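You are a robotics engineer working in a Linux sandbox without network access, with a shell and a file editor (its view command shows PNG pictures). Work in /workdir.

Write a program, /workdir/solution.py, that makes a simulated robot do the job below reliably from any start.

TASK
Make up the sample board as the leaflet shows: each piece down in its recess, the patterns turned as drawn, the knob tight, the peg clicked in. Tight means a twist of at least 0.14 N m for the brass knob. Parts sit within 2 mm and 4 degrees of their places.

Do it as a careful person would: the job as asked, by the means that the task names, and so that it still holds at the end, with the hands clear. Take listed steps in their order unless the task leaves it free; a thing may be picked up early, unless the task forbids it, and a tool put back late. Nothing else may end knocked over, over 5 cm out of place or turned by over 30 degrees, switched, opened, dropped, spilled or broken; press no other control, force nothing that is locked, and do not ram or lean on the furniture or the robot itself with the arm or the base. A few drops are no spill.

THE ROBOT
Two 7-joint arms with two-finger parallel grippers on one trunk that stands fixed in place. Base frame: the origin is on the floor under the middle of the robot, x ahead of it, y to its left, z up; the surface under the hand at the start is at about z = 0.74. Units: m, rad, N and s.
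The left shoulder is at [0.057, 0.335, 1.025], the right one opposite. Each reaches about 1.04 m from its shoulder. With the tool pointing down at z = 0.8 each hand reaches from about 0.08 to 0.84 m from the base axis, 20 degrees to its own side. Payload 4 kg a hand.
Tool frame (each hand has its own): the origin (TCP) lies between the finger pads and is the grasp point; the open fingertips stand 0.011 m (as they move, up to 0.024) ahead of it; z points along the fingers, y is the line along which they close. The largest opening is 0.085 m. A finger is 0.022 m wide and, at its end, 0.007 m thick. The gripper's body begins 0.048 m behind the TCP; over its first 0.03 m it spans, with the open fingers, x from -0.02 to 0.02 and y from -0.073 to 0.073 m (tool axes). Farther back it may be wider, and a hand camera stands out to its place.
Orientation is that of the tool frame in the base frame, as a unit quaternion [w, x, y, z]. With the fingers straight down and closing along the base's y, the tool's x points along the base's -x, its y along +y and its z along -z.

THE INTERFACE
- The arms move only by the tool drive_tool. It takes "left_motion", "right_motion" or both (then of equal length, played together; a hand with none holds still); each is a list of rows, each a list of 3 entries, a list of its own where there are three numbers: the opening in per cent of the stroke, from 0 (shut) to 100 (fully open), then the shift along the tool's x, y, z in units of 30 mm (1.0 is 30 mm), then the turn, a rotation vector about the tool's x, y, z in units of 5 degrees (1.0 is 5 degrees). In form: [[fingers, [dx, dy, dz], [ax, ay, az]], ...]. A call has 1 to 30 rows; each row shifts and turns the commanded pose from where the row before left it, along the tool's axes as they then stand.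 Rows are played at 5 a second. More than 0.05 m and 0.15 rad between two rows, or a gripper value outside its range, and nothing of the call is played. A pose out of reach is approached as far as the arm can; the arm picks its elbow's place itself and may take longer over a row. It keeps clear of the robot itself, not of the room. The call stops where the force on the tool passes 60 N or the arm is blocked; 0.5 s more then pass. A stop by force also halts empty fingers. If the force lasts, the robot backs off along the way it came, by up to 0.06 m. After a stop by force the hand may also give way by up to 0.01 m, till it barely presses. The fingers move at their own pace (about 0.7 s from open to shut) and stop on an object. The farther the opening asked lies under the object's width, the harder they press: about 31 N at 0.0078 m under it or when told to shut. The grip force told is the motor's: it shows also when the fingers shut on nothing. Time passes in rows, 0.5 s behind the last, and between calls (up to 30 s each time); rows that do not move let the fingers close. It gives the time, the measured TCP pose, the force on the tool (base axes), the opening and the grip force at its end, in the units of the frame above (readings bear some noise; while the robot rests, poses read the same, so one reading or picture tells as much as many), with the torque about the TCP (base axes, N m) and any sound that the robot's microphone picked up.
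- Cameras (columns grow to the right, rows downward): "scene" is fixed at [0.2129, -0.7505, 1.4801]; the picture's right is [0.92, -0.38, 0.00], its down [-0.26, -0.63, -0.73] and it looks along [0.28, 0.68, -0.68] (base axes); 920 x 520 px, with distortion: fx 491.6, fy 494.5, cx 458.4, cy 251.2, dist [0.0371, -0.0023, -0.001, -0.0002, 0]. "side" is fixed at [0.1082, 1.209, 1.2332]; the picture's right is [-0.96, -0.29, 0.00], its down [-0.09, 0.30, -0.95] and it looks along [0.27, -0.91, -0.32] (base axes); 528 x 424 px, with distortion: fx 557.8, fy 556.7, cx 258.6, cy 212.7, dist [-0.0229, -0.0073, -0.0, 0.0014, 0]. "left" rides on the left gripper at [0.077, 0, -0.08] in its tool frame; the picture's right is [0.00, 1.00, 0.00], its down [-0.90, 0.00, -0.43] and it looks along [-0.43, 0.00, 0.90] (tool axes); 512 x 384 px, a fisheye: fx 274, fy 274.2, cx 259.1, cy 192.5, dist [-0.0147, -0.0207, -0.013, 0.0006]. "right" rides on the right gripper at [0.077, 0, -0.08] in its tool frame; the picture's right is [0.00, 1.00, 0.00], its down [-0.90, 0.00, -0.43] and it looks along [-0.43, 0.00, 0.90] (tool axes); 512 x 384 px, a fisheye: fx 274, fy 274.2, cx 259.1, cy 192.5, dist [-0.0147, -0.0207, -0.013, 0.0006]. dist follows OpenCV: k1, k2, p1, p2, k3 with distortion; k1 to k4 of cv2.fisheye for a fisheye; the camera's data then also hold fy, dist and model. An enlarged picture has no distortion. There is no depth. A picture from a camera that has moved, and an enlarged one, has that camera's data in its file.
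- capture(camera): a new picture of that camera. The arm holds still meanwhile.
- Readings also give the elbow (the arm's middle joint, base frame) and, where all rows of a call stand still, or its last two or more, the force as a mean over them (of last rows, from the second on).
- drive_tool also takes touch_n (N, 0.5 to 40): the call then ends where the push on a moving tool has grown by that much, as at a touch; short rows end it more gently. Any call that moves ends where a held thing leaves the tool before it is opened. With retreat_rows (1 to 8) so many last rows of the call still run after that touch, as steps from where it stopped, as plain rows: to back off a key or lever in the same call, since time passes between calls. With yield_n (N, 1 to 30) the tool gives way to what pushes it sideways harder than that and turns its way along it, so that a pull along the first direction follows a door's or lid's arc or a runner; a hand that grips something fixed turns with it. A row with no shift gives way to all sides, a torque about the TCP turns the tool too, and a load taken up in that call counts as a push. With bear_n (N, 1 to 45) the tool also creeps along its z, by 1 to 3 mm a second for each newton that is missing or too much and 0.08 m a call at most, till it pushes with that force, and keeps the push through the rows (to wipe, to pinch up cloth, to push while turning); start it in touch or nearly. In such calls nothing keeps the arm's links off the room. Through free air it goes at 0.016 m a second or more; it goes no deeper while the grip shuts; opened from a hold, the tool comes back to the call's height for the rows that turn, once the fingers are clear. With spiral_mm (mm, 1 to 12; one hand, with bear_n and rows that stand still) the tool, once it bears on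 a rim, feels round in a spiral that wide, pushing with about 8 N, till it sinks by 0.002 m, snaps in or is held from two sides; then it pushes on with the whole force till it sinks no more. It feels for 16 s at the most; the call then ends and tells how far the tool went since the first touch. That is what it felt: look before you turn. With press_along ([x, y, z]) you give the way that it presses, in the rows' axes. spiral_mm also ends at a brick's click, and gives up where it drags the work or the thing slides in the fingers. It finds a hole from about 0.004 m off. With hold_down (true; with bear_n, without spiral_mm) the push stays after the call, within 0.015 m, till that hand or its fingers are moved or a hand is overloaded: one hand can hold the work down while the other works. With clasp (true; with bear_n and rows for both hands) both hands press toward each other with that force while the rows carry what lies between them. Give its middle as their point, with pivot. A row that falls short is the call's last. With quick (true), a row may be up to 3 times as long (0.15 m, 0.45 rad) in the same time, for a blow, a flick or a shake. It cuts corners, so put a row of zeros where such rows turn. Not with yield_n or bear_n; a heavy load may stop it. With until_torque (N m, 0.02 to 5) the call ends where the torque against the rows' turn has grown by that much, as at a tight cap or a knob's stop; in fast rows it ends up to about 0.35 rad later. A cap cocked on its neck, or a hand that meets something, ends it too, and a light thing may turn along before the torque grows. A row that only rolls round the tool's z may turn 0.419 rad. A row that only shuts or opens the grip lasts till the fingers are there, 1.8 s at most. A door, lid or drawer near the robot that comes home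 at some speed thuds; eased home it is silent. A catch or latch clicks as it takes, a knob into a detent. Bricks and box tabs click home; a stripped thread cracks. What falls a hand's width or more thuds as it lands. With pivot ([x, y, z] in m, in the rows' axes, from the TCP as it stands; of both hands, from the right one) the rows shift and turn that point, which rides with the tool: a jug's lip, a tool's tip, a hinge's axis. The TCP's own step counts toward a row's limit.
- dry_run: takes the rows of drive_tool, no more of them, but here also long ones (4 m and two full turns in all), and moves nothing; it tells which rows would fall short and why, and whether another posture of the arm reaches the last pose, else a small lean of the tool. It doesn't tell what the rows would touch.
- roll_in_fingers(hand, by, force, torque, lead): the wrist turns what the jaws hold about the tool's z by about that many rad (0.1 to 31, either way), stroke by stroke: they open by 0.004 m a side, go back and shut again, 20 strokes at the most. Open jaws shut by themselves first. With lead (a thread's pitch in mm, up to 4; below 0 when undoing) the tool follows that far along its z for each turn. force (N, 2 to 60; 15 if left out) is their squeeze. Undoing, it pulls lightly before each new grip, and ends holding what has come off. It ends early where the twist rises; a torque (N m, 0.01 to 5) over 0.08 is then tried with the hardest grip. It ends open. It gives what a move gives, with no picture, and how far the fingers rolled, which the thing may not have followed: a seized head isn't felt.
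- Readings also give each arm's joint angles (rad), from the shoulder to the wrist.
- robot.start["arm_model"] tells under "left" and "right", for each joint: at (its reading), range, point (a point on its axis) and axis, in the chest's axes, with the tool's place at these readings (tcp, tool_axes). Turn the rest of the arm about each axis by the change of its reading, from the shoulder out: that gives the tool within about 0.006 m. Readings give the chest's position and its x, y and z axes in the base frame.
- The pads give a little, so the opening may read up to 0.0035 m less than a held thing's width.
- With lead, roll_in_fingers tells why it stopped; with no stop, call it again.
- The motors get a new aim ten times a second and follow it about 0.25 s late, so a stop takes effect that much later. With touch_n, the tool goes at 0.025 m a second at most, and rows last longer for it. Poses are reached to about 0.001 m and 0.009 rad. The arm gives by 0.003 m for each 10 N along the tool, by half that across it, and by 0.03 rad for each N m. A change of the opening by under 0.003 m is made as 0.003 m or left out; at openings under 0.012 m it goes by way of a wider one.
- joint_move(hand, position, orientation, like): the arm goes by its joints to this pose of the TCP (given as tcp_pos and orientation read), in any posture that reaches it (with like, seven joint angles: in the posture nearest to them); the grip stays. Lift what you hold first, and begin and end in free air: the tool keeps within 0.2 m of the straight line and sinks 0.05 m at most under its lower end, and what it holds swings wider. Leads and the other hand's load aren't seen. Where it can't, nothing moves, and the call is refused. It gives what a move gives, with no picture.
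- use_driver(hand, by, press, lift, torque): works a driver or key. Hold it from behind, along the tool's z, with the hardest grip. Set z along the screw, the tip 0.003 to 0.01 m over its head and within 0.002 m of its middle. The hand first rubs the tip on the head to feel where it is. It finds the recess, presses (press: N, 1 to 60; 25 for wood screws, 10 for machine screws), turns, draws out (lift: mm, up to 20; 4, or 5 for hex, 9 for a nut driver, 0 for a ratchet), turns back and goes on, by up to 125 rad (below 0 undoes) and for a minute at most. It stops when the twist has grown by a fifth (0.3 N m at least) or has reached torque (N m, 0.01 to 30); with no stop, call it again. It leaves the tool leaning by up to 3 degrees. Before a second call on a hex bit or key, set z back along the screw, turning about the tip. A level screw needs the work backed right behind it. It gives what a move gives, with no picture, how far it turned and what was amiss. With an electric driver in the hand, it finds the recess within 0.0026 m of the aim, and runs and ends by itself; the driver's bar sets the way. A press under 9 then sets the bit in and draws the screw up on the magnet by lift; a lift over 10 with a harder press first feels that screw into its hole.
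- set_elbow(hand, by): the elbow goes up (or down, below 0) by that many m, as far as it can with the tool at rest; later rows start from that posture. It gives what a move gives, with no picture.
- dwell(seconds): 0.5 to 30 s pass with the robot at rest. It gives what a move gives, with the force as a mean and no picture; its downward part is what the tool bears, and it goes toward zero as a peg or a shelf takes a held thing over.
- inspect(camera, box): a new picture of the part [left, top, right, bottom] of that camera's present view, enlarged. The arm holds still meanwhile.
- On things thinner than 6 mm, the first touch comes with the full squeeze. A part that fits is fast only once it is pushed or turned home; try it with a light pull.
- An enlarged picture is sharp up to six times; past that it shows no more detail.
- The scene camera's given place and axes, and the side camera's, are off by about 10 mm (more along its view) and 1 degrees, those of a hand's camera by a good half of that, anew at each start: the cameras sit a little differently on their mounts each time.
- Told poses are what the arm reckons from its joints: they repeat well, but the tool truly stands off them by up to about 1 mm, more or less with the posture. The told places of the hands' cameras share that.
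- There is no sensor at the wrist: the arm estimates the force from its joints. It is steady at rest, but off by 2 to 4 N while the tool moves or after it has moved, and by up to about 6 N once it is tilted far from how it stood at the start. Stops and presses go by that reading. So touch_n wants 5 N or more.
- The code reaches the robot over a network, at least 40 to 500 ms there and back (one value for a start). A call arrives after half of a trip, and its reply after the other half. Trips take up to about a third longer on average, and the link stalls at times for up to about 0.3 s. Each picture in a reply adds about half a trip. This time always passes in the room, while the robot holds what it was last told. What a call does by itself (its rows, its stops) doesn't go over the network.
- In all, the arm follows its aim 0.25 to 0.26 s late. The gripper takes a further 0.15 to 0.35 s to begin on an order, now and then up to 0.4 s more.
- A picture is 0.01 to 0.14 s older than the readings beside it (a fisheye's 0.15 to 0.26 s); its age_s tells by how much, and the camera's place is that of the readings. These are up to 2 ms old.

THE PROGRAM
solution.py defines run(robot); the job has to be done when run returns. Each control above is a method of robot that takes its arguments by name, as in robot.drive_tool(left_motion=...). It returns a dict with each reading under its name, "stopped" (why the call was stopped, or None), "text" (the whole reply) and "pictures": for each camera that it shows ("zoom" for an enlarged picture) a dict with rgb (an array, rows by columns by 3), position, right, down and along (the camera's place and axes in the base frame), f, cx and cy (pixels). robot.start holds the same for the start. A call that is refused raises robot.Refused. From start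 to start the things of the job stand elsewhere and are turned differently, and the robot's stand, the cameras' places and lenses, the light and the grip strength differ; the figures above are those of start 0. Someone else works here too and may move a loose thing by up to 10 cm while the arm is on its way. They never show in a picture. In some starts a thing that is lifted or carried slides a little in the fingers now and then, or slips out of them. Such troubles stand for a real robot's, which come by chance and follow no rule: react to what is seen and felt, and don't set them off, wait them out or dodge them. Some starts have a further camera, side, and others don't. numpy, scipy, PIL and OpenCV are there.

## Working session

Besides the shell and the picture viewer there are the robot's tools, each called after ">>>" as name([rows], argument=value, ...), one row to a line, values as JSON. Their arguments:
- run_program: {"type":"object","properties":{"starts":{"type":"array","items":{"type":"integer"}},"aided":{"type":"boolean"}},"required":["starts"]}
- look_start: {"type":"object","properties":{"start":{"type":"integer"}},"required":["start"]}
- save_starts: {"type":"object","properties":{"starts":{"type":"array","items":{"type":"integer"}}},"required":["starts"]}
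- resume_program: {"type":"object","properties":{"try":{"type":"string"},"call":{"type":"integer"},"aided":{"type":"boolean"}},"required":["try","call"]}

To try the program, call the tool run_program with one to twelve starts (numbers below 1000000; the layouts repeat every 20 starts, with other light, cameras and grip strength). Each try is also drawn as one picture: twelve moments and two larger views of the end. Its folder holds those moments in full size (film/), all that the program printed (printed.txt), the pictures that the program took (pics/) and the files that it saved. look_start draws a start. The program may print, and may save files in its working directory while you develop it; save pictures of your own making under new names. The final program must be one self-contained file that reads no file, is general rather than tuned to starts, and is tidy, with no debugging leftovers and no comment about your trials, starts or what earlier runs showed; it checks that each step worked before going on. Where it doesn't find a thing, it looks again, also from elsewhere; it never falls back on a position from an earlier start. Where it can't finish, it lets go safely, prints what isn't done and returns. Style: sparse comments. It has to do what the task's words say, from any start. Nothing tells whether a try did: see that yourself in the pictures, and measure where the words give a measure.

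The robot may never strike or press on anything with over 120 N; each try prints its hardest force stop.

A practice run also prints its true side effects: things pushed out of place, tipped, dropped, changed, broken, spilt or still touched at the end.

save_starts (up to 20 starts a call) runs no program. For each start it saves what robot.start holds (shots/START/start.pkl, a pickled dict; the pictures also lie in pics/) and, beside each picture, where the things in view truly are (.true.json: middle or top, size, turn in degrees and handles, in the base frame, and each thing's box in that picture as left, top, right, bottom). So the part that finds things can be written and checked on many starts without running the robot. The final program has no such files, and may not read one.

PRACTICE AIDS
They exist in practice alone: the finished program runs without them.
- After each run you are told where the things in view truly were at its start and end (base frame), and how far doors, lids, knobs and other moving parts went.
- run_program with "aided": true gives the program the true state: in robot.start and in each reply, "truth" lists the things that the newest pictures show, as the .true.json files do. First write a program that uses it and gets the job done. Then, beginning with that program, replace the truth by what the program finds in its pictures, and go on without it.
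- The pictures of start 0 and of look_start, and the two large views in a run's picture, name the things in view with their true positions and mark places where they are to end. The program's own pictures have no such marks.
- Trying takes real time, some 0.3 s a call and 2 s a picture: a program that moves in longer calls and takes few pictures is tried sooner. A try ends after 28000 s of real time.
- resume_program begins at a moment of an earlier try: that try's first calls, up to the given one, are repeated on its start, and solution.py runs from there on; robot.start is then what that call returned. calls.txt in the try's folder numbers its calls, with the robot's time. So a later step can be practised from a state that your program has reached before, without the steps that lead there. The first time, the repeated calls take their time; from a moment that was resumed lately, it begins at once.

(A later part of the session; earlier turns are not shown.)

```bash
cd /workdir/dev && cat p3_vision.py p4_find.py
```

```text
# ---------------------------------------------------------------- pictures

class View:
    """A picture, its camera, and the solids (the hand's own fingers) that stand in it."""

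    def __init__(self, picture, gain=1.0):
        axes = np.column_stack([picture[k] for k in ("right", "down", "along")])
        self.T = pose(Rotation.from_matrix(axes).as_matrix(), picture["position"])
        self.tool, self.blockers, self.gain = None, [], gain
        self.rgb = np.asarray(picture["rgb"], np.uint8)
        self.f = picture["f"]
        self.focal = np.array([self.f, picture.get("fy", self.f)])
        self.centre = np.array([picture["cx"], picture["cy"]])
        self.model, self.dist = picture.get("model"), picture.get("dist")
        self.extent = np.array(self.rgb.shape[1::-1])
        self.cache = {}

    @property
    def eye(self):
        return self.T[:3, 3]

    def pixels(self, local):
        """Pixels of points given in the camera's own frame."""
        xy, depth = local[..., :2], np.maximum(local[..., 2], 1e-4)
        radius = norm(xy) + 1e-12
        out = radius / depth
        if self.model == "fisheye":
            angle = np.arctan(out)
            out = np.where(angle < 1.0, angle * np.polyval([*self.dist[::-1], 1], angle ** 2), 9.0)
        elif self.model:
            out = out * np.polyval([self.dist[1], self.dist[0], 1], np.minimum(out, 1.5) ** 2)
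        return xy * (out / radius)[..., None] * self.focal + self.centre

    def project(self, points):
        return self.pixels((points - self.eye) @ self.T[:3, :3])

    def within(self, uv, margin=2):
        return ((uv > margin) & (uv < self.extent - 1 - margin)).all(-1)

    def outline(self, solids):
        mask = np.zeros(self.rgb.shape[:2], np.uint8)
        for solid, T in solids:
            for part in solid.parts:
                points = apply(T, part)
                if ((points - self.eye) @ self.T[:3, 2]).min() > 5 * MM:
                    hull = cv2.convexHull(np.round(self.project(points) * 4).astype(np.int32))
                    cv2.fillConvexPoly(mask, hull, 1, shift=2)
        return mask

    def clear(self):
        """1 where the hand itself is not in the picture."""
        if "clear" not in self.cache:
            grow = 2 * int(self.f * 0.008) + 3
            self.cache["clear"] = 1 - cv2.dilate(self.outline(self.blockers), np.ones((grow, grow), np.uint8))
        return self.cache["clear"]

    def sees(self, points):
        uv = self.project(points)
        return self.within(uv) & (sample(self.clear(), uv) > 0)

    def lab(self):
        if "lab" not in self.cache:
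            self.cache["lab"] = cv2.cvtColor(np.float32(self.rgb * self.gain / 255), cv2.COLOR_RGB2Lab)
        return self.cache["lab"]

    def gradients(self, level):
        """Channels: the colour gradient at twice its angle (2), and the lightness gradient (2)."""
        if level not in self.cache:
            blurred = cv2.GaussianBlur(self.lab(), (0, 0), 0.7 * 2 ** level)
            gx, gy = (cv2.Scharr(blurred, -1, a, 1 - a, scale=1.6 ** level / 32) for a in (1, 0))
            self.cache[level] = np.dstack([(gx * gx - gy * gy).sum(2), 2 * (gx * gy).sum(2), gx[..., 0], gy[..., 0]])
        return self.cache[level]


def sample(image, uv):
    grid = np.asarray(uv, np.float32).reshape(len(uv), -1, 2)
    return cv2.remap(image, grid, None, cv2.INTER_LINEAR).reshape(uv.shape[:-1] + image.shape[2:])


def raster(T, half_x, half_y, step):
    """Points of a grid in the plane z = 0 of T; rows run along its y, columns along its x."""
    xs, ys = (np.arange(-round(h / step), round(h / step) + 1) * step for h in (half_x, half_y))
    return apply(T, np.dstack(np.meshgrid(xs, ys, [0.0])))


def mosaic(views, points):
    """The median colour of the points over the views, and whether each is seen at all."""
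    layers = np.full((len(views),) + points.shape, np.inf, np.float32)
    for layer, view in zip(layers, views):
        seen = view.sees(points)
        layer[seen] = sample(view.lab(), view.project(points))[seen]
    count = np.isfinite(layers).sum(0)
    layers.sort(axis=0)
    middle = np.take_along_axis(layers, np.stack([np.maximum(count - 1, 0) // 2, count // 2]), 0).mean(0)
    return np.float32(np.where(count > 0, middle, 0)), count[..., 0] > 0


def match_edges(shape, T, view, reach, others):
    """Looks across each visible model edge for a picture edge: Jacobian rows, offsets (m), strengths (0 to 1)."""
    points, tangents = shape.edges(apply(inv(T), view.eye))
    points, tangents = apply(T, points), tangents @ T[:3, :3].T
    keep = view.sees(points) if len(points) else np.zeros(0, bool)
    for solid, place in others:
        back = inv(place)
        keep[keep] = ~solid.hides(apply(back, view.eye), apply(back, points[keep]), margin=reach)
    points, tangents = points[keep], tangents[keep]
    if len(points) < 6:
        return np.zeros((0, 6)), np.zeros(0), np.zeros(0)
    across = np.cross(unit(points - view.eye), tangents)
    weight = norm(across)
    across = unit(across)
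    uv = view.project(points)
    along = unit(view.project(points + 1e-4 * tangents) - uv)
    normal = along[:, ::-1] * (1, -1)
    scale = ((view.project(points + 1e-4 * across) - uv) * normal).sum(1) / 1e-4
    normal *= np.sign(scale)[:, None]
    scale = np.abs(scale) + 1e-6
    span = max(reach * np.median(scale), 2.5)
    steps = np.linspace(-span, span, 21)
    level = int(np.clip(np.log2(span / 5), 0, 2))
    g = sample(view.gradients(level), uv[:, None] + normal[:, None] * steps[:, None])
    nx, ny = normal[:, :1], normal[:, 1:]
    if shape.lit_outside:
        response = 4 * np.maximum(g[..., 2] * nx + g[..., 3] * ny, 0)
    else:
        response = np.sqrt(np.maximum(g[..., 0] * (nx * nx - ny * ny) + g[..., 1] * 2 * nx * ny, 0))
    before, middle, after = response[:, :-2], response[:, 1:-1], response[:, 2:]
    peaks = (middle >= before) * (middle > after) * middle
    best = (np.arange(len(points)), (peaks / (peaks + 10) * (1 - 0.5 * (steps[1:-1] / span) ** 2)).argmax(1))
    strength = peaks ** 2 / (peaks ** 2 + 2.0 ** 2)
    bend = np.minimum(before[best] + after[best] - 2 * middle[best], -1e-6)
    found = steps[1:-1][best[1]] + np.clip((before[best] - after[best]) / (2 * bend), -0.5, 0.5) * span / 10
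    jacobian = np.hstack([across, np.cross(points - T[:3, 3], across)])
    long_enough = weight > 0.3
    return jacobian[long_enough], (found / scale)[long_enough], strength[best][long_enough]


FREE = (0.02, 0.02, 0.02, 0.5, 0.5, 0.5)
RESTING = (0.02, 0.02, 1 * MM, 0.02, 0.02, 0.5)
LEVEL = (0.02, 0.02, 1e-5, 1e-4, 1e-4, 0.5)


def fit(shape, start, views, reaches, slack=FREE, others=(), axes=np.eye(4)):
    """Pulls a shape's edges onto the pictures' edges; returns its pose and the share of edges found.

    reaches: how far (mm) to look for an edge in each round.
    slack: how far the pose is expected to lie from start, along and about the given axes."""
    T, total, support = start, np.zeros(6 + 3 * len(views)), 0.0
    # Each picture may be off by a little, the more so the farther the shape lies from the hand.
    doubt = [1e-5 if len(views) == 1 else 0.3 * MM + 0.004 * norm(v.tool[:3, 3] - T[:3, 3]) for v in views]
    prior = np.diag(1 / np.r_[slack, np.repeat(doubt, 3)])
    prior[:6, :6] = prior[:6, :6] @ np.kron(np.eye(2), axes[:3, :3].T)
    prior = prior.T @ prior
    for reach in np.array(reaches) * MM:
        matches = [match_edges(shape, shift(*off) @ T, v, reach, others) for v, off in zip(views, total[6:].reshape(-1, 3))]
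        J, offset, strength = map(np.concatenate, zip(*matches))
        if len(offset) < 15:
            return start, 0.0
        J = np.hstack([J, block_diag(*[m[0][:, :3] for m in matches])])
        step = np.zeros(len(total))
        for width in (0.6 * reach, 0.35 * reach, 0.25 * reach):
            w = strength / (1 + ((offset - J @ step) / width) ** 2) ** 2 / (3 * width) ** 2
            step = np.linalg.solve((J.T * w) @ J + prior, (J.T * w) @ offset - prior @ total)
        T, total = nudged(T, step[:6]), total + step
        support = np.mean(strength * np.exp(-0.5 * ((offset - J @ step) / max(0.6 * MM, 0.4 * reach)) ** 2))
    return T, support


def best_fit(shape, starts, views, rough=(6, 4, 3), fine=(2, 1.5, 1.2), slack=FREE, others=(), axes=None):
    """Fits each contour from every start and follows up the best few; returns a pose and its support."""
    def attempt(contour, T, reaches):
        along = turn(heading(T[:3, 0]) * Z) if axes is None else axes
        narrow = np.minimum(slack, (1, 1, 1, 0.05 if shape.size[1] < 0.02 else 1, 1, 1))
        return (*fit(contour, T, views, reaches, narrow, others, along), contour)

    fits = sorted((attempt(contour, T, rough) for contour in shape.contours for T in starts), key=lambda f: -f[1])
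    fits = [attempt(contour, T, fine) for T, _, contour in fits[:4]]
    rated = [(T, (2 * support + fit(shape, T, views, fine[-1:], (1e-5,) * 6, others)[1]) / 3) for T, support, _ in fits]
    return max(rated, key=lambda f: f[1])


def scan(shape, T, views, span):
    """Slides a shape level about T to where the pictures' edges follow it best; returns that pose and a score."""
    moves = raster(np.eye(4), span, span, 2 * MM).reshape(-1, 3)
    score = np.zeros(len(moves))
    for view in views:
        points, tangents = shape.edges(apply(inv(T), view.eye))
        uv, ahead = (view.project(apply(T, (points + step * tangents)[::3])) for step in (0, 1e-4))
        ax, ay = unit(ahead - uv).T
        level = int(np.clip(np.log2(2 * MM * view.f / norm(T[:3, 3] - view.eye)), 0, 3))
        g = sample(view.gradients(level), uv + (view.project(T[:3, 3] + moves) - view.project(T[:3, 3]))[:, None])
        response = np.sqrt(np.maximum(g[..., 0] * (ay * ay - ax * ax) - g[..., 1] * 2 * ax * ay, 0))
        score += (response / (response + 2.5)).mean(1) / len(views)
    return shift(*moves[score.argmax()]) @ T, score.max()


# ---------------------------------------------------------------- what lies where

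class Part:
    def __init__(self, kind, T):
        self.kind, self.shape, self.T = kind, SHAPES[kind], T
        self.flat = isinstance(self.shape, Slab)

    @property
    def place(self):
        return self.T[:3, 3]

    def shows_in(self, views):
        """Whether the part's colours, and its pattern's turn, are seen where it is thought to be."""
        seen = identify(self.shape, self.T, views) if self.flat else self
        return seen is not None and seen.kind == self.kind and np.allclose(seen.T, self.T)


def placed(parts):
    return [(part.shape, part.T) for part in parts]


class Plan:
    """The table as seen from straight above, pieced together from several views."""
    step = 1.5 * MM

    def __init__(self, views, frame, half_x, half_y):
        self.frame, self.points = frame, raster(frame, half_x, half_y, self.step)
        self.lab, self.seen = mosaic(views, self.points)
        self.chroma = norm(self.lab[..., 1:])
        self.half = int(np.hypot(*self.seen.shape)) // 2

    def turned(self, image, yaw):
        R = turn(yaw * Z)[:2, :2]
        M = np.c_[R, np.array(self.seen.shape[::-1]) // 2 - R @ (self.half, self.half)]
        return cv2.warpAffine(np.float32(image), M, (2 * self.half + 1,) * 2, flags=cv2.INTER_LINEAR | cv2.WARP_INVERSE_MAP)

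    def pose_at(self, yaw, column, row):
        return self.frame @ turn(yaw * Z) @ shift((column - self.half) * self.step, (row - self.half) * self.step)

    def edges(self, yaws):
        """For each turn of the plan, the strength of the edges that run along its columns and along its rows."""
        valid = cv2.erode(np.uint8(self.seen), np.ones((7, 7), np.uint8))[..., None]
        gx, gy = (cv2.Scharr(cv2.GaussianBlur(self.lab, (0, 0), 0.7), -1, a, 1 - a, scale=1 / 32) * valid for a in (1, 0))
        tensor = np.dstack([(gx * gx - gy * gy).sum(2), 2 * (gx * gy).sum(2)])
        for yaw in np.array(yaws) * DEG:
            g = self.turned(tensor @ compass(2 * yaw)[:2], yaw)
            g = np.sign(g) / (1 + 2.2 / np.sqrt(np.abs(g) + 1e-6))
            yield (yaw, cv2.GaussianBlur(cv2.dilate(g, np.ones((1, 3))), (5, 1), 1),
                   cv2.GaussianBlur(cv2.dilate(-g, np.ones((3, 1))), (1, 5), 1))

    def boards(self, yaws):
        """Places where edges follow the board's outline and recesses: (score, pose), the best first."""
        half = round(0.15 / self.step)
        lines = np.zeros((2, 2 * half + 1, 2 * half + 1), np.float32)
        for u, v, width, height in np.array(RECESSES + OUTLINE) * MM:
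            (left, right), (low, high) = np.int32(np.round(
                (np.c_[[u, v]] + np.outer((width, height), (-0.5, 0.5))) / self.step + half))
            lines[0, low:high, [left, right]] = lines[1, [low, high], left:right] = 1
        found = []
        for yaw, *edges in self.edges(yaws):
            scores = [cv2.matchTemplate(np.maximum(e, 0), m, cv2.TM_CCOEFF) / m.sum() for e, m in zip(edges, lines)]
            _, score, _, (column, row) = cv2.minMaxLoc(sum(scores) / 2)
            found.append((score, self.pose_at(yaw, column + half, row + half)))
        return sorted(found, key=lambda f: -f[0])

    def rectangles(self, shapes):
        """Places where edges outline one of the shapes: (score, shape, pose), the best first."""
        found = []
        for yaw, ends, sides in self.edges(range(0, 180, 3)):
            for shape in shapes:
                a, b = np.round(shape.size[:2] / self.step / 2).astype(int)
                end, side = cv2.blur(ends, (1, 2 * b - 1)), cv2.blur(sides, (2 * a - 1, 1))
                four = np.array([np.roll(end, a, 1), np.roll(end, -a, 1), np.roll(side, b, 0), np.roll(side, -b, 0)])
                score = (four.mean(0) + four.min(0)) / 2
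                found += [(score[r, c], shape, self.pose_at(yaw, c, r)) for r, c in peaks_of(score, 0.45 if a > 5 * b else 0.3, 11)]
        kept = []
        for score, shape, T in sorted(found, key=lambda f: -f[0]):
            if not any(norm(K[:3, 3] - T[:3, 3]) < 0.02 and (s is shape or best > score + 0.15) for best, s, K in kept):
                kept.append((score, shape, T))
        return kept

    def blobs(self, radius, dark=False):
        """Places that differ from their surroundings all round, the plainest first."""
        r = radius / self.step
        relief = norm(cv2.morphologyEx(self.lab, cv2.MORPH_GRADIENT, np.ones((3, 3))))
        look = cv2.GaussianBlur(np.dstack([self.lab, relief]), (0, 0), r / 8)
        score = np.min([norm(look - np.roll(look, np.int32(r * compass(a)[:2]), (0, 1)))
                        for a in np.arange(0, 360, 15) * DEG], axis=0)
        score *= cv2.erode(np.uint8(self.seen), np.ones((21, 21))) * (look[..., 0] < 30 if dark else look[..., 2] > 12)
        return [self.points[spot] for spot in peaks_of(score, 5, 2 * int(r / 2) + 1)]


def peaks_of(score, least, apart):
    spots = np.argwhere((score > least) & (score == cv2.dilate(score, np.ones((apart, apart)))))
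    return sorted(map(tuple, spots), key=lambda spot: -score[spot])


def identify(shape, T, views):
    """The flat part of this shape whose colours lie at T, or None."""
    points = raster(shift(z=shape.size[2] / 2), *(shape.size[:2] / 2 - 3 * MM), 1.5 * MM)
    lab, seen = mosaic(views, apply(T, points))
    if seen.mean() < 0.4:
        return None
    lab, points = lab[seen], points[seen]
    kinds, colour = [kind for kind in SHAPES if SHAPES[kind] is shape], np.median(lab, axis=0)
    if kinds == ["trim"]:
        # Brass mirrors the lamps and shows in any warm shade.
        return Part("trim", T) if colour[2] > 7 else None
    if shape is TILE:
        contrasts = []
        for angle in ANY_TURN:
            disc = norm(points - apply(turn(angle * DEG * Z), TILE.size / 2)) < TILE.size[0]
            contrasts.append(lab[disc, 2].mean() - lab[~disc, 2].mean() if 0.05 < disc.mean() < 0.95 else 0)
        kinds = ["white"]
        if max(contrasts) > 8:
            kinds, T = ["patterned"], T @ turn(ANY_TURN[np.argmax(contrasts)] * DEG * Z)
    off, kind = min((norm((colour - COLOURS[k]) / (8, 3 + 0.05 * COLOURS[k][2], 3 + 0.16 * COLOURS[k][2])), k) for k in kinds)
    return Part(kind, T) if off < 3.2 else None


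def jiggled(T, by, angle):
    return [T] + [T @ shift(0, y) @ turn(a * Z) for y in (-by, by) for a in (-angle, angle)]


class Bench:
    """What is known of the table: the board, the mats, the leaflet and the parts."""

    def __init__(self, board):
        self.board, self.mats, self.leaflet = board, [], []
        self.loose, self.fitted = [], []

    @property
    def table(self):
        return self.board[2, 3] - BOARD_HEIGHT

    def parts(self, but=None):
        return [part for part in self.loose + self.fitted if part is not but]

    def solids(self, but=None):
        fixed = [(BOARD, self.board), (STUD, self.board @ STUD_PLACE)] + self.mats + self.leaflet
        return fixed + placed(self.parts(but))

    def on_board(self, part):
        return bool((np.abs(apply(inv(self.board), part.place))[:2] < BOARD.size[:2] / 2).all())

    def floor(self, points, parts=()):
        """The height of what lies under each point."""
        board = BOARD.heights(self.board, points) - RECESS_DEPTH * RIMS.contain(apply(inv(self.board), points))
        others = [shape.heights(T, points) for shape, T in self.mats + placed(parts)]
        return np.max([board] + others, axis=0).clip(self.table)

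    def rests(self, shape, T, parts):
        """The poses in which a slab could lie still at about T."""
        under = raster(shift(*T[:3, 3]) @ turn(heading(T[:3, 0]) * Z), *(shape.size[:2] / 2 - 2 * MM), 2 * MM).reshape(-1, 3)
        under[:, 2] = self.floor(under, [p for p in parts if norm(p.place - T[:3, 3]) < 0.13])
        planes = ConvexHull(np.vstack([under, under * (1, 1, 0)])).equations
        planes = planes[planes[:, 2] > 0.5]
        probes = T[:3, 3] + np.array([0 * X] + [6 * MM * compass(a) for a in np.arange(0, 360, 45) * DEG])
        tops = -(probes[:, :2] @ planes[:, :2].T + planes[:, 3]) / planes[:, 2]
        poses = []
        for index in tops.argmin(1):
            up = planes[index, :3]
            if all(up @ P[:3, 2] < np.cos(4 * DEG) for P in poses):
                P = nudged(T, np.r_[0, 0, tops[0, index] + shape.size[2] / 2 / up[2] - T[2, 3], swing(T[:3, 2], up)])
                poses.append(P)
        return poses

    def settle(self, shape, guesses, views, parts):
        """The pose of a slab that lies near the guesses; one in which it could rest is preferred."""
        T, support = best_fit(shape, guesses, views)
        resting = best_fit(shape, self.rests(shape, T, parts), views, (4, 3, 2), slack=RESTING)
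        return resting if resting[1] > support - 0.12 else (T, support - 0.12)

    def marks(self):
        """The edges by which the board is known: its outline and the recesses that are still empty."""
        filled = [apply(inv(self.board), part.place)[:2] / MM for part in self.fitted]
        return Rims([r for r in RECESSES if all(norm(place - r[:2]) > 10 for place in filled)], OUTLINE)

    def find_board(self, view, span, angle):
        """Seeks the board within a span and an angle of where it was; returns its pose in this view and its support."""
        matches = Plan([view], self.board, span + 0.15, span + 0.15).boards(range(-angle, angle + 1, 2))
        slack = (0.02, 0.02, 1 * MM, 0.004, 0.004, 0.1) if self.fitted else (0.02, 0.02, 0.02, 0.02, 0.02, 0.1)
        fits = [fit(self.marks(), T, [view], (6, 4, 3, 2, 1.5, 1), slack,
                    [(part.shape, T @ inv(self.board) @ part.T) for part in self.fitted]) for _, T in matches[:3]]
        return max(fits, key=lambda f: f[1])

    def move_board(self, seen):
        board = shift(*seen[:2, 3], self.board[2, 3]) @ turn(heading(seen[:3, 0]) * Z)
        if norm(apply(board, BOARD.corners) - apply(self.board, BOARD.corners)).max() > 4 * MM:
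            for part in filter(self.on_board, self.parts()):
                part.T = board @ inv(self.board) @ part.T
            self.board = board

    def find_leaflet(self, plan, views):
        paper = (plan.chroma < 14) & (plan.lab[..., 0] > 52) & (apply(inv(self.board), plan.points)[..., 1] > 0.13)
        width = round(LEAFLET.size[0] / plan.step)
        template = np.pad(np.ones((14, width), np.float32), ((14, 0), (30, 30)), constant_values=-1)
        matches = []
        for yaw in np.arange(-30, 31, 2) * DEG:
            _, score, _, (c, r) = cv2.minMaxLoc(cv2.matchTemplate(plan.turned(paper, yaw), template, cv2.TM_CCORR))
            matches.append((score / (14 * width), plan.pose_at(yaw, c + 30 + width / 2, r + 14)))
        score, foot = max(matches, key=lambda m: m[0])
        if score > 0.4:
            guess = foot @ shift(z=-14 * MM) @ turn(60 * DEG * X) @ shift(y=LEAFLET.size[1] / 2)
            self.leaflet = [(LEAFLET, fit(LEAFLET, guess, views, (16, 10, 6, 4), LEVEL)[0])]

    def find_mats(self, plan, boards):
        beside = np.min([BOARD.distance(apply(inv(T), plan.points)) for T in boards], axis=0) > 8 * MM
        grey = np.uint8(plan.seen & beside & (plan.chroma < 11) & (abs(plan.lab[..., 0] - 43) < 15))
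        count, labels, stats, _ = cv2.connectedComponentsWithStats(cv2.morphologyEx(grey, cv2.MORPH_OPEN, np.ones((7, 7))))
        self.mats = []
        for label in range(1, count):
            if stats[label, cv2.CC_STAT_AREA] * plan.step ** 2 < 0.025:
                continue
            points = plan.points[labels == label][::3]
            boxes = [(np.percentile(apply(turn(-yaw * Z), points)[:, :2], (0.7, 99.3), axis=0), yaw)
                     for yaw in np.arange(0, 90, 0.5) * DEG]
            box, yaw = min(boxes, key=lambda b: np.ptp(b[0], axis=0).sum())
            size = np.ptp(box, axis=0) / MM + 12
            if 200 < size.min() and size.max() < 360:
                T = turn(yaw * Z) @ shift(*box.mean(0), self.table + MAT_HEIGHT / 2)
                self.mats.append((Slab(*size, MAT_HEIGHT / MM, spacing=0.01), T))

    def taken(self, shape, T, parts, margin=-1 * MM):
        """Whether the shape would lie within one of the parts, or behind the leaflet."""
        middle = apply(T, np.vstack([np.zeros(3), 0.5 * slab(*shape.size / MM)]))
        for sheet, S in self.leaflet:
            x, _, z = apply(inv(S), (*T[:2, 3], self.table))
            if z < 0 and abs(x) < sheet.size[0] / 2:
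                return True
        return any(p.shape.distance(apply(inv(p.T), middle)).min() < margin for p in parts)

    def nearest(self, views, place):
        seeing = [v for v in views if v.sees(place[None])[0]
                  and not any(sheet.hides(apply(inv(S), v.eye), apply(inv(S), [place]))[0] for sheet, S in self.leaflet)]
        return sorted(seeing or views, key=lambda v: norm(v.eye - place))[:5]

    def refind(self, part, view):
        """Brings a loose part's pose up to date, or forgets the part if it is no longer there."""
        others = self.parts(but=part)
        if part.flat:
            T, support = self.settle(part.shape, [part.T], [view], others)
        else:
            T, support = best_fit(part.shape, [part.T], [view], slack=(0.01, 0.01, 1 * MM, 0.03, 0.03, 0.1))
        note(' refind', support, (T - part.T)[:3, 3] / MM, tilt(part.T) / DEG, tilt(T) / DEG); keep(fit=T)  #D
        part.T = T
        if support < 0.45 or not part.shows_in([view]) or self.taken(part.shape, T, self.fitted, -3 * MM):
            self.loose.remove(part)
        return part in self.loose

    def board_in(self, view, others=()):
        """The board's pose as this view shows it, and its support."""
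        T, support = fit(self.marks(), self.board, [view], (4, 3, 2, 1.5, 1, 1), (3 * MM, 3 * MM, 1 * MM, 0.004, 0.004, 0.01),
                         list(others) + placed(self.parts()))
        note(' board', support, (T - self.board)[:3, 3] / MM, rotvec(T @ inv(self.board)) / MM); keep(board=T)  #D
        return T, support

    def missing(self):
        kinds = [kind for step in STEPS for kind, *_ in step]
        for part in self.parts():
            kinds.remove(part.kind)
        return kinds

    def find_slabs(self, plans, views):
        """Forgets the flat parts that are gone and adds those of the missing ones that the views show."""
        for part in self.loose[:]:
            seeing = [v for v in views if v.sees(apply(part.T, part.shape.corners)).all()]
            if part.flat and seeing and not part.shows_in(seeing):
                self.loose.remove(part)
        known, found = self.parts(), []
        shapes = {SHAPES[kind] for kind in self.missing() if kind not in LYING}
        for score, shape, T in itertools.chain(*(plan.rectangles(shapes) for plan in plans if shapes)):
            T = T @ shift(z=-6 * MM)
            if not self.taken(shape, T, known) and identify(shape, T, views):
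                near = self.nearest(views, T[:3, 3])
                guesses = [T] if score > 0.7 and shape.size[0] < 0.1 else jiggled(T, 4 * MM, 3 * DEG)
                T, support = self.settle(shape, guesses, near, known)
                part = identify(shape, T, near)
                if part and support > max(0.55 if part.kind == "trim" else 0.35, 0.8 - score) and T[2, 3] > self.table:
                    found.append((support + score, part))
        for merit, part in sorted(found, key=lambda f: -f[0]):
            if part.kind in self.missing() and not self.taken(part.shape, part.T, self.parts()):
                note('  found', part.kind, merit, part.place / MM, tilt(part.T) / DEG)  #D
                self.loose.append(part)

    def find_round(self, kind, place, views, span=0.02):
        """The best pose of the knob or the peg near a place, in any stance, and its support."""
        shape = SHAPES[kind]
        turns = [turn(yaw * DEG * Z) @ end for yaw in (range(0, 90, 18) if kind == "peg" else (0,)) for end in (np.eye(4), DOWN)]
        turns += [turn(yaw * DEG * Z) @ turn(-lean * DEG * Y)
                  for lean, step in ((25, 45), (55, 24), (LYING[kind], 15), (120, 24), (150, 45)) for yaw in range(0, 360, step)]
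        under = self.floor(raster(shift(*place), span, span, 5 * MM).reshape(-1, 3), self.parts())
        scans = [scan(shape, shift(*place[:2], floor - lowest([(shape, T)])) @ T, views, span)
                 for floor in np.unique(np.percentile(under, (5, 50, 95), method="nearest").round(3)) for T in turns]
        scans.sort(key=lambda s: -s[1])
        fits = [fit(shape, T, views, (5, 4, 3, 2.5, 2, 1.5, 1.5, 1.2)) for T, _ in scans[:10]]
        T, support = max(fits, key=lambda f: f[1] - (lowest([(shape, f[0])]) < self.table - 7 * MM))
        return shift(z=max(0, self.table - lowest([(shape, T)]))) @ T, support

    def leads(self, kind, plan, views):
        """Where the knob or the peg may be, the likeliest place first."""
        places = [p for p in plan.blobs(0.032, dark=kind == "peg") if not self.taken(STUD, shift(*p), self.loose, 10 * MM)]
        places.sort(key=lambda p: self.taken(STUD, shift(*p), self.fitted, 3 * MM) or p[0] < self.board[0, 3] - 0.2)
        fits = [self.find_round(kind, place, self.nearest(views, place)) for place in places[:6]]
        fits = sorted(((T, support - 0.04 * rank) for rank, (T, support) in enumerate(fits)), key=lambda f: -f[1])
        note('  leads', kind, [(T[:3, 3] / MM, round(tilt(T) / DEG), round(float(s), 2)) for T, s in fits])  #D
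        return [T[:3, 3] for T, _ in fits[:3]]
```

```bash
cd /workdir/dev && cat p5_hand.py p6_plan.py
```

```text
# ---------------------------------------------------------------- the arms

UPPER_ARM, FOREARM, WRIST_TO_TCP = 0.4208, 0.3143, 0.3095
ROLL_LIMIT = np.pi + 0.12


class Trouble(Exception):
    """A step did not work out; `place` is where things may now lie otherwise than thought."""

    def __init__(self, message, place=None):
        super().__init__(message)
        self.place = place


def tool_pose(place, facing, lean=(0, 0, 0)):
    """The tool pointing down with its camera toward the heading `facing`, then leant by a rotation vector."""
    return shift(*place) @ turn(lean) @ turn((facing + np.pi) * Z) @ DOWN


def lean_and_facing(T):
    lean = swing(-Z, T[:3, 2])
    return lean, heading(turn(-lean)[:3, :3] @ T[:3, 0])


class Hand:
    def __init__(self, robot, name):
        self.robot, self.name = robot, name
        self.side = 1 if name == "left" else -1
        self.shoulder = np.add(robot.start["chest position"], robot.start["arm_model"][name]["point"][1])
        self.correction, self.greys = np.eye(4), [[BOARD_GREY] * 3]
        self.part, self.hold, self.grasp = None, None, None
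        self.biases, self.heard, self.parked = [np.zeros(3)], "", False
        self.read(robot.start)
        self.aim, self.width = self.at, STROKE

    def read(self, reply):
        w, x, y, z = reply[f"{self.name}_orientation"]
        self.reading = pose(Rotation.from_quat([x, y, z, w]).as_matrix(), reply[f"{self.name}_tcp_pos"])
        self.at = nudged(self.reading, np.r_[0, 0, 0, np.mean(self.biases, axis=0)])
        self.opening = reply[f"{self.name}_opening"]
        self.force = np.array(reply[f"{self.name}_force"])
        self.heard += str(reply.get("heard") or "")
        self.last_joint = -self.side * reply[f"{self.name}_joint angles"][6]

    def solids(self, tool):
        held = [(self.part.shape, tool @ self.grasp)] if self.part else []
        return hand_solids(tool, self.opening if self.part else self.width) + held

    def posture(self, T):
        """Stretch of the arm, bend of the wrist, roll of the last joint and twist of the forearm, with the elbow up."""
        arm = apply(T, -WRIST_TO_TCP * Z) - self.shoulder
        stretch, out = norm(arm), unit(arm)
        up = unit(Z - out[2] * out)
        cos = np.clip((stretch ** 2 + FOREARM ** 2 - UPPER_ARM ** 2) / (2 * stretch * FOREARM), -1, 1)
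        sin = np.sqrt(1 - cos ** 2)
        forearm = (cos * out - sin * up) @ T[:3, :3]
        twist = np.arctan2(compass(heading(out) + np.pi / 2) @ T[:3, 2], -(sin * out + cos * up) @ T[:3, 2])
        return stretch, np.arccos(np.clip(forearm[2], -1, 1)), heading(forearm), twist

    def strain(self, T):
        """0 for an easy pose, infinite for one out of reach."""
        stretch, bend, roll, twist = self.posture(T)
        if not (0.27 < stretch < 0.722 and 0.2 < bend < 1.95 and abs(twist) < 1.2):
            return np.inf
        return (max(0, stretch - 0.69) / 0.03 + max(0, abs(roll) - 2.6) / 0.5
                + max(0, 0.5 - bend, bend - 1.75) / 0.2 + twist ** 2)

    def route(self, goals, step=0.045, spin=0.14):
        """Poses row by row through the goals, turning the way round that the last joint allows."""
        poses, start = [], self.aim
        roll = self.last_joint + wrap(self.posture(start)[2] - self.last_joint)
        for goal in goals:
            (lean0, facing0), (lean1, facing1) = lean_and_facing(start), lean_and_facing(goal)
            way = goal[:3, 3] - start[:3, 3]
            if poses and np.allclose(goal, start):
                continue

            def between(t, turned):
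                return tool_pose(start[:3, 3] + t * way, facing0 + turned, lean0 + t * (lean1 - lean0))

            options = []
            for sweep in wrap(facing1 - facing0) + np.array([0, 2, -2]) * np.pi:
                rolls = np.unwrap([roll] + [self.posture(between(t, t * sweep))[2] for t in np.linspace(0, 1, 9)])
                beyond = abs(rolls[-1]) > (ROLL_LIMIT + 0.25 if abs(sweep) < 0.3 and norm(way[:2]) < 0.06 else np.pi)
                options.append((beyond, abs(sweep), sweep, rolls[-1]))
            _, _, sweep, roll = min(options)
            leaning = norm(lean1 - lean0)
            n = int(max(norm(way) / step, leaning / (0.7 * spin))) + 1
            blended = np.clip(sweep, -(n * spin - leaning), n * spin - leaning)
            rolling = int(np.ceil(abs(sweep - blended) / (2.7 * spin)))
            steps = [(1 / n, blended / n)] * n
            steps[n // 2:n // 2] = [(0, (sweep - blended) / max(rolling, 1))] * rolling
            poses += [between(t, turned) for t, turned in np.cumsum(steps, axis=0)]
            start = goal
        return poses

    def rows(self, poses):
        steps = [inv(a) @ b for a, b in zip([self.aim] + poses, poses)]
        percent = float(min(100 * self.width / STROKE, 100))
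        return [[percent, (s[:3, 3] / 0.03).round(6).tolist(), (rotvec(s) / (5 * DEG)).round(6).tolist()] for s in steps]

    def play(self, poses, **options):
        """Drives through the poses and returns the last reply."""
        for first in range(0, len(poses), 30):
            chunk = poses[first:first + 30]
            reply = self.robot.drive_tool(**{f"{self.name}_motion": self.rows(chunk)}, **options)
            self.read(reply)
            miss = np.r_[self.at[:3, 3] - chunk[-1][:3, 3], rotvec(self.at @ inv(chunk[-1]))]
            short, free = reply["stopped"] or not self.is_at(chunk[-1]), norm(self.force) < 8
            # Rows add to the commanded pose, about which the reached pose scatters and from which a load bends it.
            self.aim = self.at if reply["stopped"] or short and free else nudged(chunk[-1], 0.3 * free * miss)
            if self.part and self.opening < self.hold.width - 5.5 * MM:
                lost, self.part = self.part, None
                raise Trouble(f"the {lost.kind} slipped out of the fingers", apply(self.at, self.grasp[:3, 3]))
            if short:
                break
        return reply

    def is_at(self, T):
        miss = inv(T) @ self.at
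        return norm(miss[:3, 3]) < 4 * MM and norm(rotvec(miss)) < 0.04

    def move(self, *goals):
        for _ in range(3):
            reply = self.play(self.route(goals) + [goals[-1]])
            if self.is_at(goals[-1]):
                return
            note('  short', self.name, (self.at - goals[-1])[:3, 3] / MM, rotvec(inv(goals[-1]) @ self.at) / DEG, reply['stopped'], np.array(reply[self.name + '_joint angles']), np.array(self.posture(self.at)) * 100)  #D
            if reply["stopped"] or norm((self.at - goals[-1])[:3, 3]) > 0.03:
                break
            goals = goals[-1:]
        raise Trouble(f"the {self.name} hand was held up on its way")

    def feel(self, *goals, force=5.0, step=2 * MM):
        """Goes through the goals until something is touched; tells whether it was."""
        return bool(self.play(self.route(goals, step, 0.03), touch_n=force)["stopped"])

    def feel_round(self, force):
        """Rubs what is held in a small spiral until it sinks in."""
        self.play([self.aim] * 2, bear_n=force, spiral_mm=2.5)
        self.aim = self.at

    def grip(self, width):
        self.width = float(np.clip(width, 0, STROKE))
        self.play([self.aim] * 2)

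    def let_go(self):
        spare, self.part = 6 * MM if self.part.flat else 12 * MM, None
        self.grip(self.opening + spare)

    def roll(self, turns, torque):
        """Screws what is between the fingers, on or off; tells whether the twist rose to the torque."""
        reply = self.robot.roll_in_fingers(hand=self.name, by=2 * np.pi * turns, lead=float(np.sign(turns)), torque=torque)
        self.read(reply)
        self.aim, self.width = self.at, self.opening
        return "torque asked" in (reply["stopped"] or "")

    def camera(self, tool):
        return tool @ MOUNT @ self.correction

    def look(self, point, radius):
        """An enlarged picture of what lies within the radius about a point."""
        wide = View(self.robot.start["pictures"][self.name])
        local = apply(inv(self.camera(self.at)), point)
        middle, half = wide.pixels(local), min(wide.f * np.arctan(radius / norm(local)), wide.extent[1] / 2)
        middle = np.clip(middle, half, wide.extent - half)
        box = [int(v) for v in np.r_[middle - half, middle + half]]
        picture = self.robot.inspect(camera=self.name, box=box)["pictures"]["zoom"]
        view = View(picture, BOARD_GREY / np.median(np.vstack(self.greys), axis=0))
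        # The camera's axes are told more finely than the tool's.
        view.tool = pose(view.T[:3, :3] @ MOUNT[:3, :3].T, self.at[:3, 3])
        self.biases.append(rotvec(view.tool @ inv(self.reading)))
        view.T, view.blockers = self.camera(view.tool), hand_solids(view.tool, self.opening)
        return view

    def within_reach(self, T, reach=0.705):
        """The pose, drawn toward the shoulder as far as need be."""
        inward = unit((self.shoulder - T[:3, 3]) * (1, 1, 0))
        for _ in range(120):
            if self.posture(T)[0] < reach:
                break
            T = shift(*0.005 * inward) @ T
        return T

    def over(self, place, roll):
        """The tool upright at a place, its last joint at the given roll."""
        return self.within_reach(tool_pose(place, heading(place - self.shoulder) + roll))

    def rise(self, by):
        self.move(self.within_reach(shift(z=by) @ self.aim, 0.728))


# ---------------------------------------------------------------- ways to hold and to place

PICK_SPARES, PLACE_SPARES = (16, 10, 6), (5,)


class Hold:
    """A way to grip a part: the tool's pose in the part's frame.

    The tool is turned `about` the part's z and leans by `lean` (degrees) about the line between the pads,
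    which passes through `pinch`. The fingertips end at `tips` from there, along the tool's x and z (mm)."""

    def __init__(self, about, lean, width, pinch, tips, cost, final):
        self.T = (turn(about * DEG * Z) @ shift(*np.array(pinch) * MM) @ turn(lean * DEG * Y) @ DOWN
                  @ shift(tips[0] * MM, 0, tips[1] * MM - tip_length(width)))
        self.lean, self.width, self.cost, self.final = lean, width, cost, final

    def squared(self, grasp):
        """A part's pose in the tool's frame once the pads have centred it and lined it up."""
        return nudged(grasp, np.r_[0, -grasp[1, 3], 0, swing(grasp[:3, :3] @ self.T[:3, 1], Y)])


def flat_holds(shape):
    length, width, height = shape.size
    for about, (along, across) in zip(ANY_TURN, ((length, width), (width, length)) * 2):
        for lean, off in itertools.product((0, 10, -10, 20, -20, 33, -33) if across < 0.075 else (), (0, 1, -1)):
            final = abs(lean) <= 20
            depth = (6 if final else 9) - 11 * abs(np.sin(lean * DEG))
            pinch = (off * max(9, along / MM / 8) - 5 * np.sign(lean), 0, height / MM / 2 - depth)
            yield Hold(about, lean, across, pinch, (0, 0), abs(lean) / 10 + abs(off), final)


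def round_holds(kind):
    """The steep holds among them serve to stand a part up, a quarter turn at a time."""
    for leans, width, height, (aside, ahead), cost in ROUND_HOLDS[kind]:
        for lean, about in itertools.product({*leans, *np.negative(leans)}, range(0, 360, 90 if width == 16 else 30)):
            # The peg is put in only with its foot in the camera's sight.
            final = lean in (0, -15)
            yield Hold(about, lean, width * MM, (0, 0, height), (np.sign(lean) * aside, ahead), cost, final)


# Leans, width, height of the pinch, fingertips, cost.
ROUND_HOLDS = {
    "knob": [((0, 25, 35, 45, 60, 85), 32, 6, (0, 7.5), 0), ((135, 180), 18, -12, (2, 5.5), 0)],
    "peg": [((0, 82), 24, 16, (0, 8), 0), ((15,), 24, 16, (0, 8), 1.5), ((30, 40, 50), 24, 16, (-3.5, 6), 0),
            ((40, 50), 24, 16, (-3.5, 4), 5), ((60, 82, 105), 16, -6, (0, 5), 1), ((135, 180), 16, -13, (6, 4), 0)],
}
HOLDS = {kind: list(round_holds(kind) if kind in ROUND_HOLDS else flat_holds(SHAPES[kind])) for kind in SHAPES}


class Slot:
    def __init__(self, kind, u, v, turns):
        self.kind, self.part = kind, None
        height = -SHAPES[kind].corners[:, 2].min() - (0 if kind == "knob" else RECESS_DEPTH)
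        self.seats = [shift(u * MM, v * MM, height) @ turn(angle * DEG * Z) for angle in turns]


def backed(tool, by):
    return tool @ shift(z=-by)


def crowding(bench, part, tool, width, spares):
    """How tight it is round the open fingers (0 for roomy, infinite for no room), and the opening to use."""
    near = [(s, T) for s, T in bench.solids(part) if s is LEAFLET or s.distance(apply(inv(T), tool[:3, 3])) < 0.2]
    options = [(2 * (4 / side - 1) + 2 * (spares[0] / spare - 1), side * MM, min(width + spare * MM, STROKE))
               for spare in spares for side in (4, 2.5, 1.2)]
    for cost, side, opening in sorted(options):
        poses = [shift(*side * compass(a * DEG)) @ tool for a in ANY_TURN] + [backed(tool, d) for d in (0.015, 0.05)]
        sweep = [hand_solids(T, opening) for T in poses] + [hand_solids(tool, width), [(PALM, shift(z=-5 * MM) @ tool)]]
        if all(lowest(solids) > bench.table + 0.2 * MM and gap(solids, near, MM) > 0.2 * MM for solids in sweep):
            return cost, opening
    return np.inf, STROKE


def cheapest(options, surcharge):
    """The option of least cost plus surcharge, working out as few surcharges as may be; None if all are infinite."""
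    best, least = None, np.inf
    for option in sorted(options, key=lambda o: o[0]):
        if option[0] >= least:
            break
        total = option[0] + surcharge(*option[1:])
        if total < least:
            best, least = option[1:], total
    return best


class Planner:
    """Chooses the next move toward filling one of some slots of one kind, with the bench as it is now."""

    def __init__(self, bench, hands, slots, daring=False):
        self.bench, self.hands, self.slots, self.kind, self.daring = bench, hands, slots, slots[0].kind, daring
        self.pick_cost, self.seatings = functools.cache(self.pick_cost), functools.cache(self.seatings)

    @staticmethod
    def effort(hand, tool):
        slant = np.pi - tilt(tool)
        return hand.strain(tool) + 4 * slant ** 2 if slant < 1 and abs(tool[2, 1]) < 0.6 else np.inf

    def grips(self, kind, T):
        """The holds in which a hand can reach a part that lies at T, with their costs."""
        for hand, hold in itertools.product(self.hands, HOLDS[kind]):
            cost = hold.cost + self.effort(hand, T @ hold.T) + 0.5 * hand.parked
            if cost < np.inf:
                yield cost, hand, hold

    def pick_cost(self, part, hold):
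        cost = crowding(self.bench, part, part.T @ hold.T, hold.width, PICK_SPARES)[0]
        return cost if cost < 4 or self.daring else np.inf

    def seatings(self, hand, hold):
        """The seats to which a hand can bring a part in this hold, with their costs."""
        tools = [(self.bench.board @ seat @ hold.T, slot, seat) for slot in self.slots for seat in slot.seats if hold.final]
        options = [(hand.strain(tool) + norm(tool[:3, 3] - hand.shoulder), slot, seat) for tool, slot, seat in tools]
        return [option for option in options if option[0] < np.inf]

    def direct(self):
        """The easiest way to take a part straight to a slot: hand, part, hold, slot and seat; or None."""
        bench, options = self.bench, []
        for part in (p for p in bench.loose if p.kind == self.kind):
            for cost, hand, hold in self.grips(part.kind, part.T):
                cost, roll = cost - 10 * bench.on_board(part), hand.posture(part.T @ hold.T)[2]
                options += [(cost + more + abs(hand.posture(bench.board @ seat @ hold.T)[2] - roll) / 10, hand, part, hold, slot, seat)
                            for more, slot, seat in self.seatings(hand, hold)]

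        def surcharge(hand, part, hold, slot, seat):
            T, in_the_way = bench.board @ seat, placed(p for p in bench.loose if p is not part)
            if self.pick_cost(part, hold) == np.inf or gap([(part.shape, shift(z=6 * MM) @ T)], in_the_way) < MM:
                return np.inf
            return self.pick_cost(part, hold) + crowding(bench, part, T @ hold.T, hold.width, PLACE_SPARES)[0]
        return cheapest(options, surcharge)

    def resting_places(self, part):
        """Roomy places on the mats, as parts in the stances worth having, with their costs."""
        bench = self.bench
        mats = [(T @ shift(z=MAT_HEIGHT / 2), mat.size[:2] / 2 - 0.05) for mat, T in bench.mats]
        beside = [(bench.board @ shift(u, 0, -BOARD_HEIGHT), (0.04, 0.08)) for u in (-0.28, 0.28)]
        spots = np.vstack([raster(T, *half, 0.04).reshape(-1, 3) for T, half in mats or beside])
        things = [(BOARD, bench.board)] + bench.leaflet + placed(bench.parts(but=part))
        room = np.min([s.distance(apply(inv(T), spots + 5 * MM * Z)) for s, T in things], axis=0) - norm(part.shape.size[:2]) / 2
        stances = [(0, np.eye(4))]
        if not part.flat:
            stances += [(20, turn(-LYING[part.kind] * DEG * Y) @ turn(a * DEG * Z)) for a in (0, 180)] + [(40, DOWN)]
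        turns = [(cost, turn(yaw * DEG * Z) @ T) for cost, T in stances for yaw in range(0, 360, 30)]
        turns = [(cost, shift(z=-lowest([(part.shape, T)])) @ T) for cost, T in turns]
        return [(cost + 100 * max(0, 0.05 - free) + norm(spot - part.place), Part(part.kind, shift(*spot) @ T))
                for spot, free in zip(spots, room) if free > 5 * MM for cost, T in turns]

    def outlook(self, part):
        """0 if a part that lies so can be fitted or stood up next, or is not wanted yet."""
        if part.kind != self.kind or tilt(part.T) > 2:
            return 0
        useful = self.seatings if tilt(part.T) < 0.5 else lambda _, hold: 30 < abs(hold.lean) < 50
        holds = [hold for cost, hand, hold in self.grips(part.kind, part.T)
                 if cost < 6 and abs((part.T @ hold.T)[2, 1]) < 0.1 and useful(hand, hold)]
        return 0 if any(self.pick_cost(part, hold) < 2 for hold in holds) else 50

    def detour(self, part, grips):
        """The best way to put a part down elsewhere: hand, hold and the part's pose there; or None."""
        places, outlook, options = self.resting_places(part), functools.cache(self.outlook), []
        for cost, hand, hold in grips:
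            # Turned about its own axis, the part lies down with the fingers on either side.
            spin = turn((np.pi / 2 - heading(hold.T[:3, 1])) * Z)
            options += [(cost + more + self.effort(hand, rest.T @ spin @ hold.T), hand, hold, rest.T @ spin, rest)
                        for more, rest in places]

        def surcharge(hand, hold, T, rest):
            return outlook(rest) + crowding(self.bench, part, T @ hold.T, hold.width, (12,))[0]
        choice = cheapest(options, surcharge)
        return choice and choice[:3]

    def preparation(self):
        """A move that clears the way, stands the part up or brings it in reach: part, hand, hold and pose; or None."""
        loose = self.bench.loose
        wanted = [p for p in loose if p.kind == self.kind]
        fingers = [solid for p in wanted for _, _, hold in sorted(self.grips(p.kind, p.T), key=lambda g: g[0])[:4]
                   for solid in hand_solids(p.T @ hold.T, hold.width + 12 * MM)]
        neighbours = [p for p in loose if gap(fingers, placed([p])) < 4 * MM]
        for part in dict.fromkeys([p for p in loose if self.bench.on_board(p)] + wanted + neighbours):
            groups = {}
            for grip in self.grips(part.kind, part.T):
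                groups.setdefault((grip[1], grip[2].lean), []).append((grip[0], *grip))
            grips = [cheapest(group, lambda _, __, hold: self.pick_cost(part, hold)) for group in groups.values()]
            grips = [(cost + self.pick_cost(part, hold), hand, hold) for cost, hand, hold in filter(None, grips)]
            if choice := self.detour(part, grips):
                return part, *choice
        return None
```

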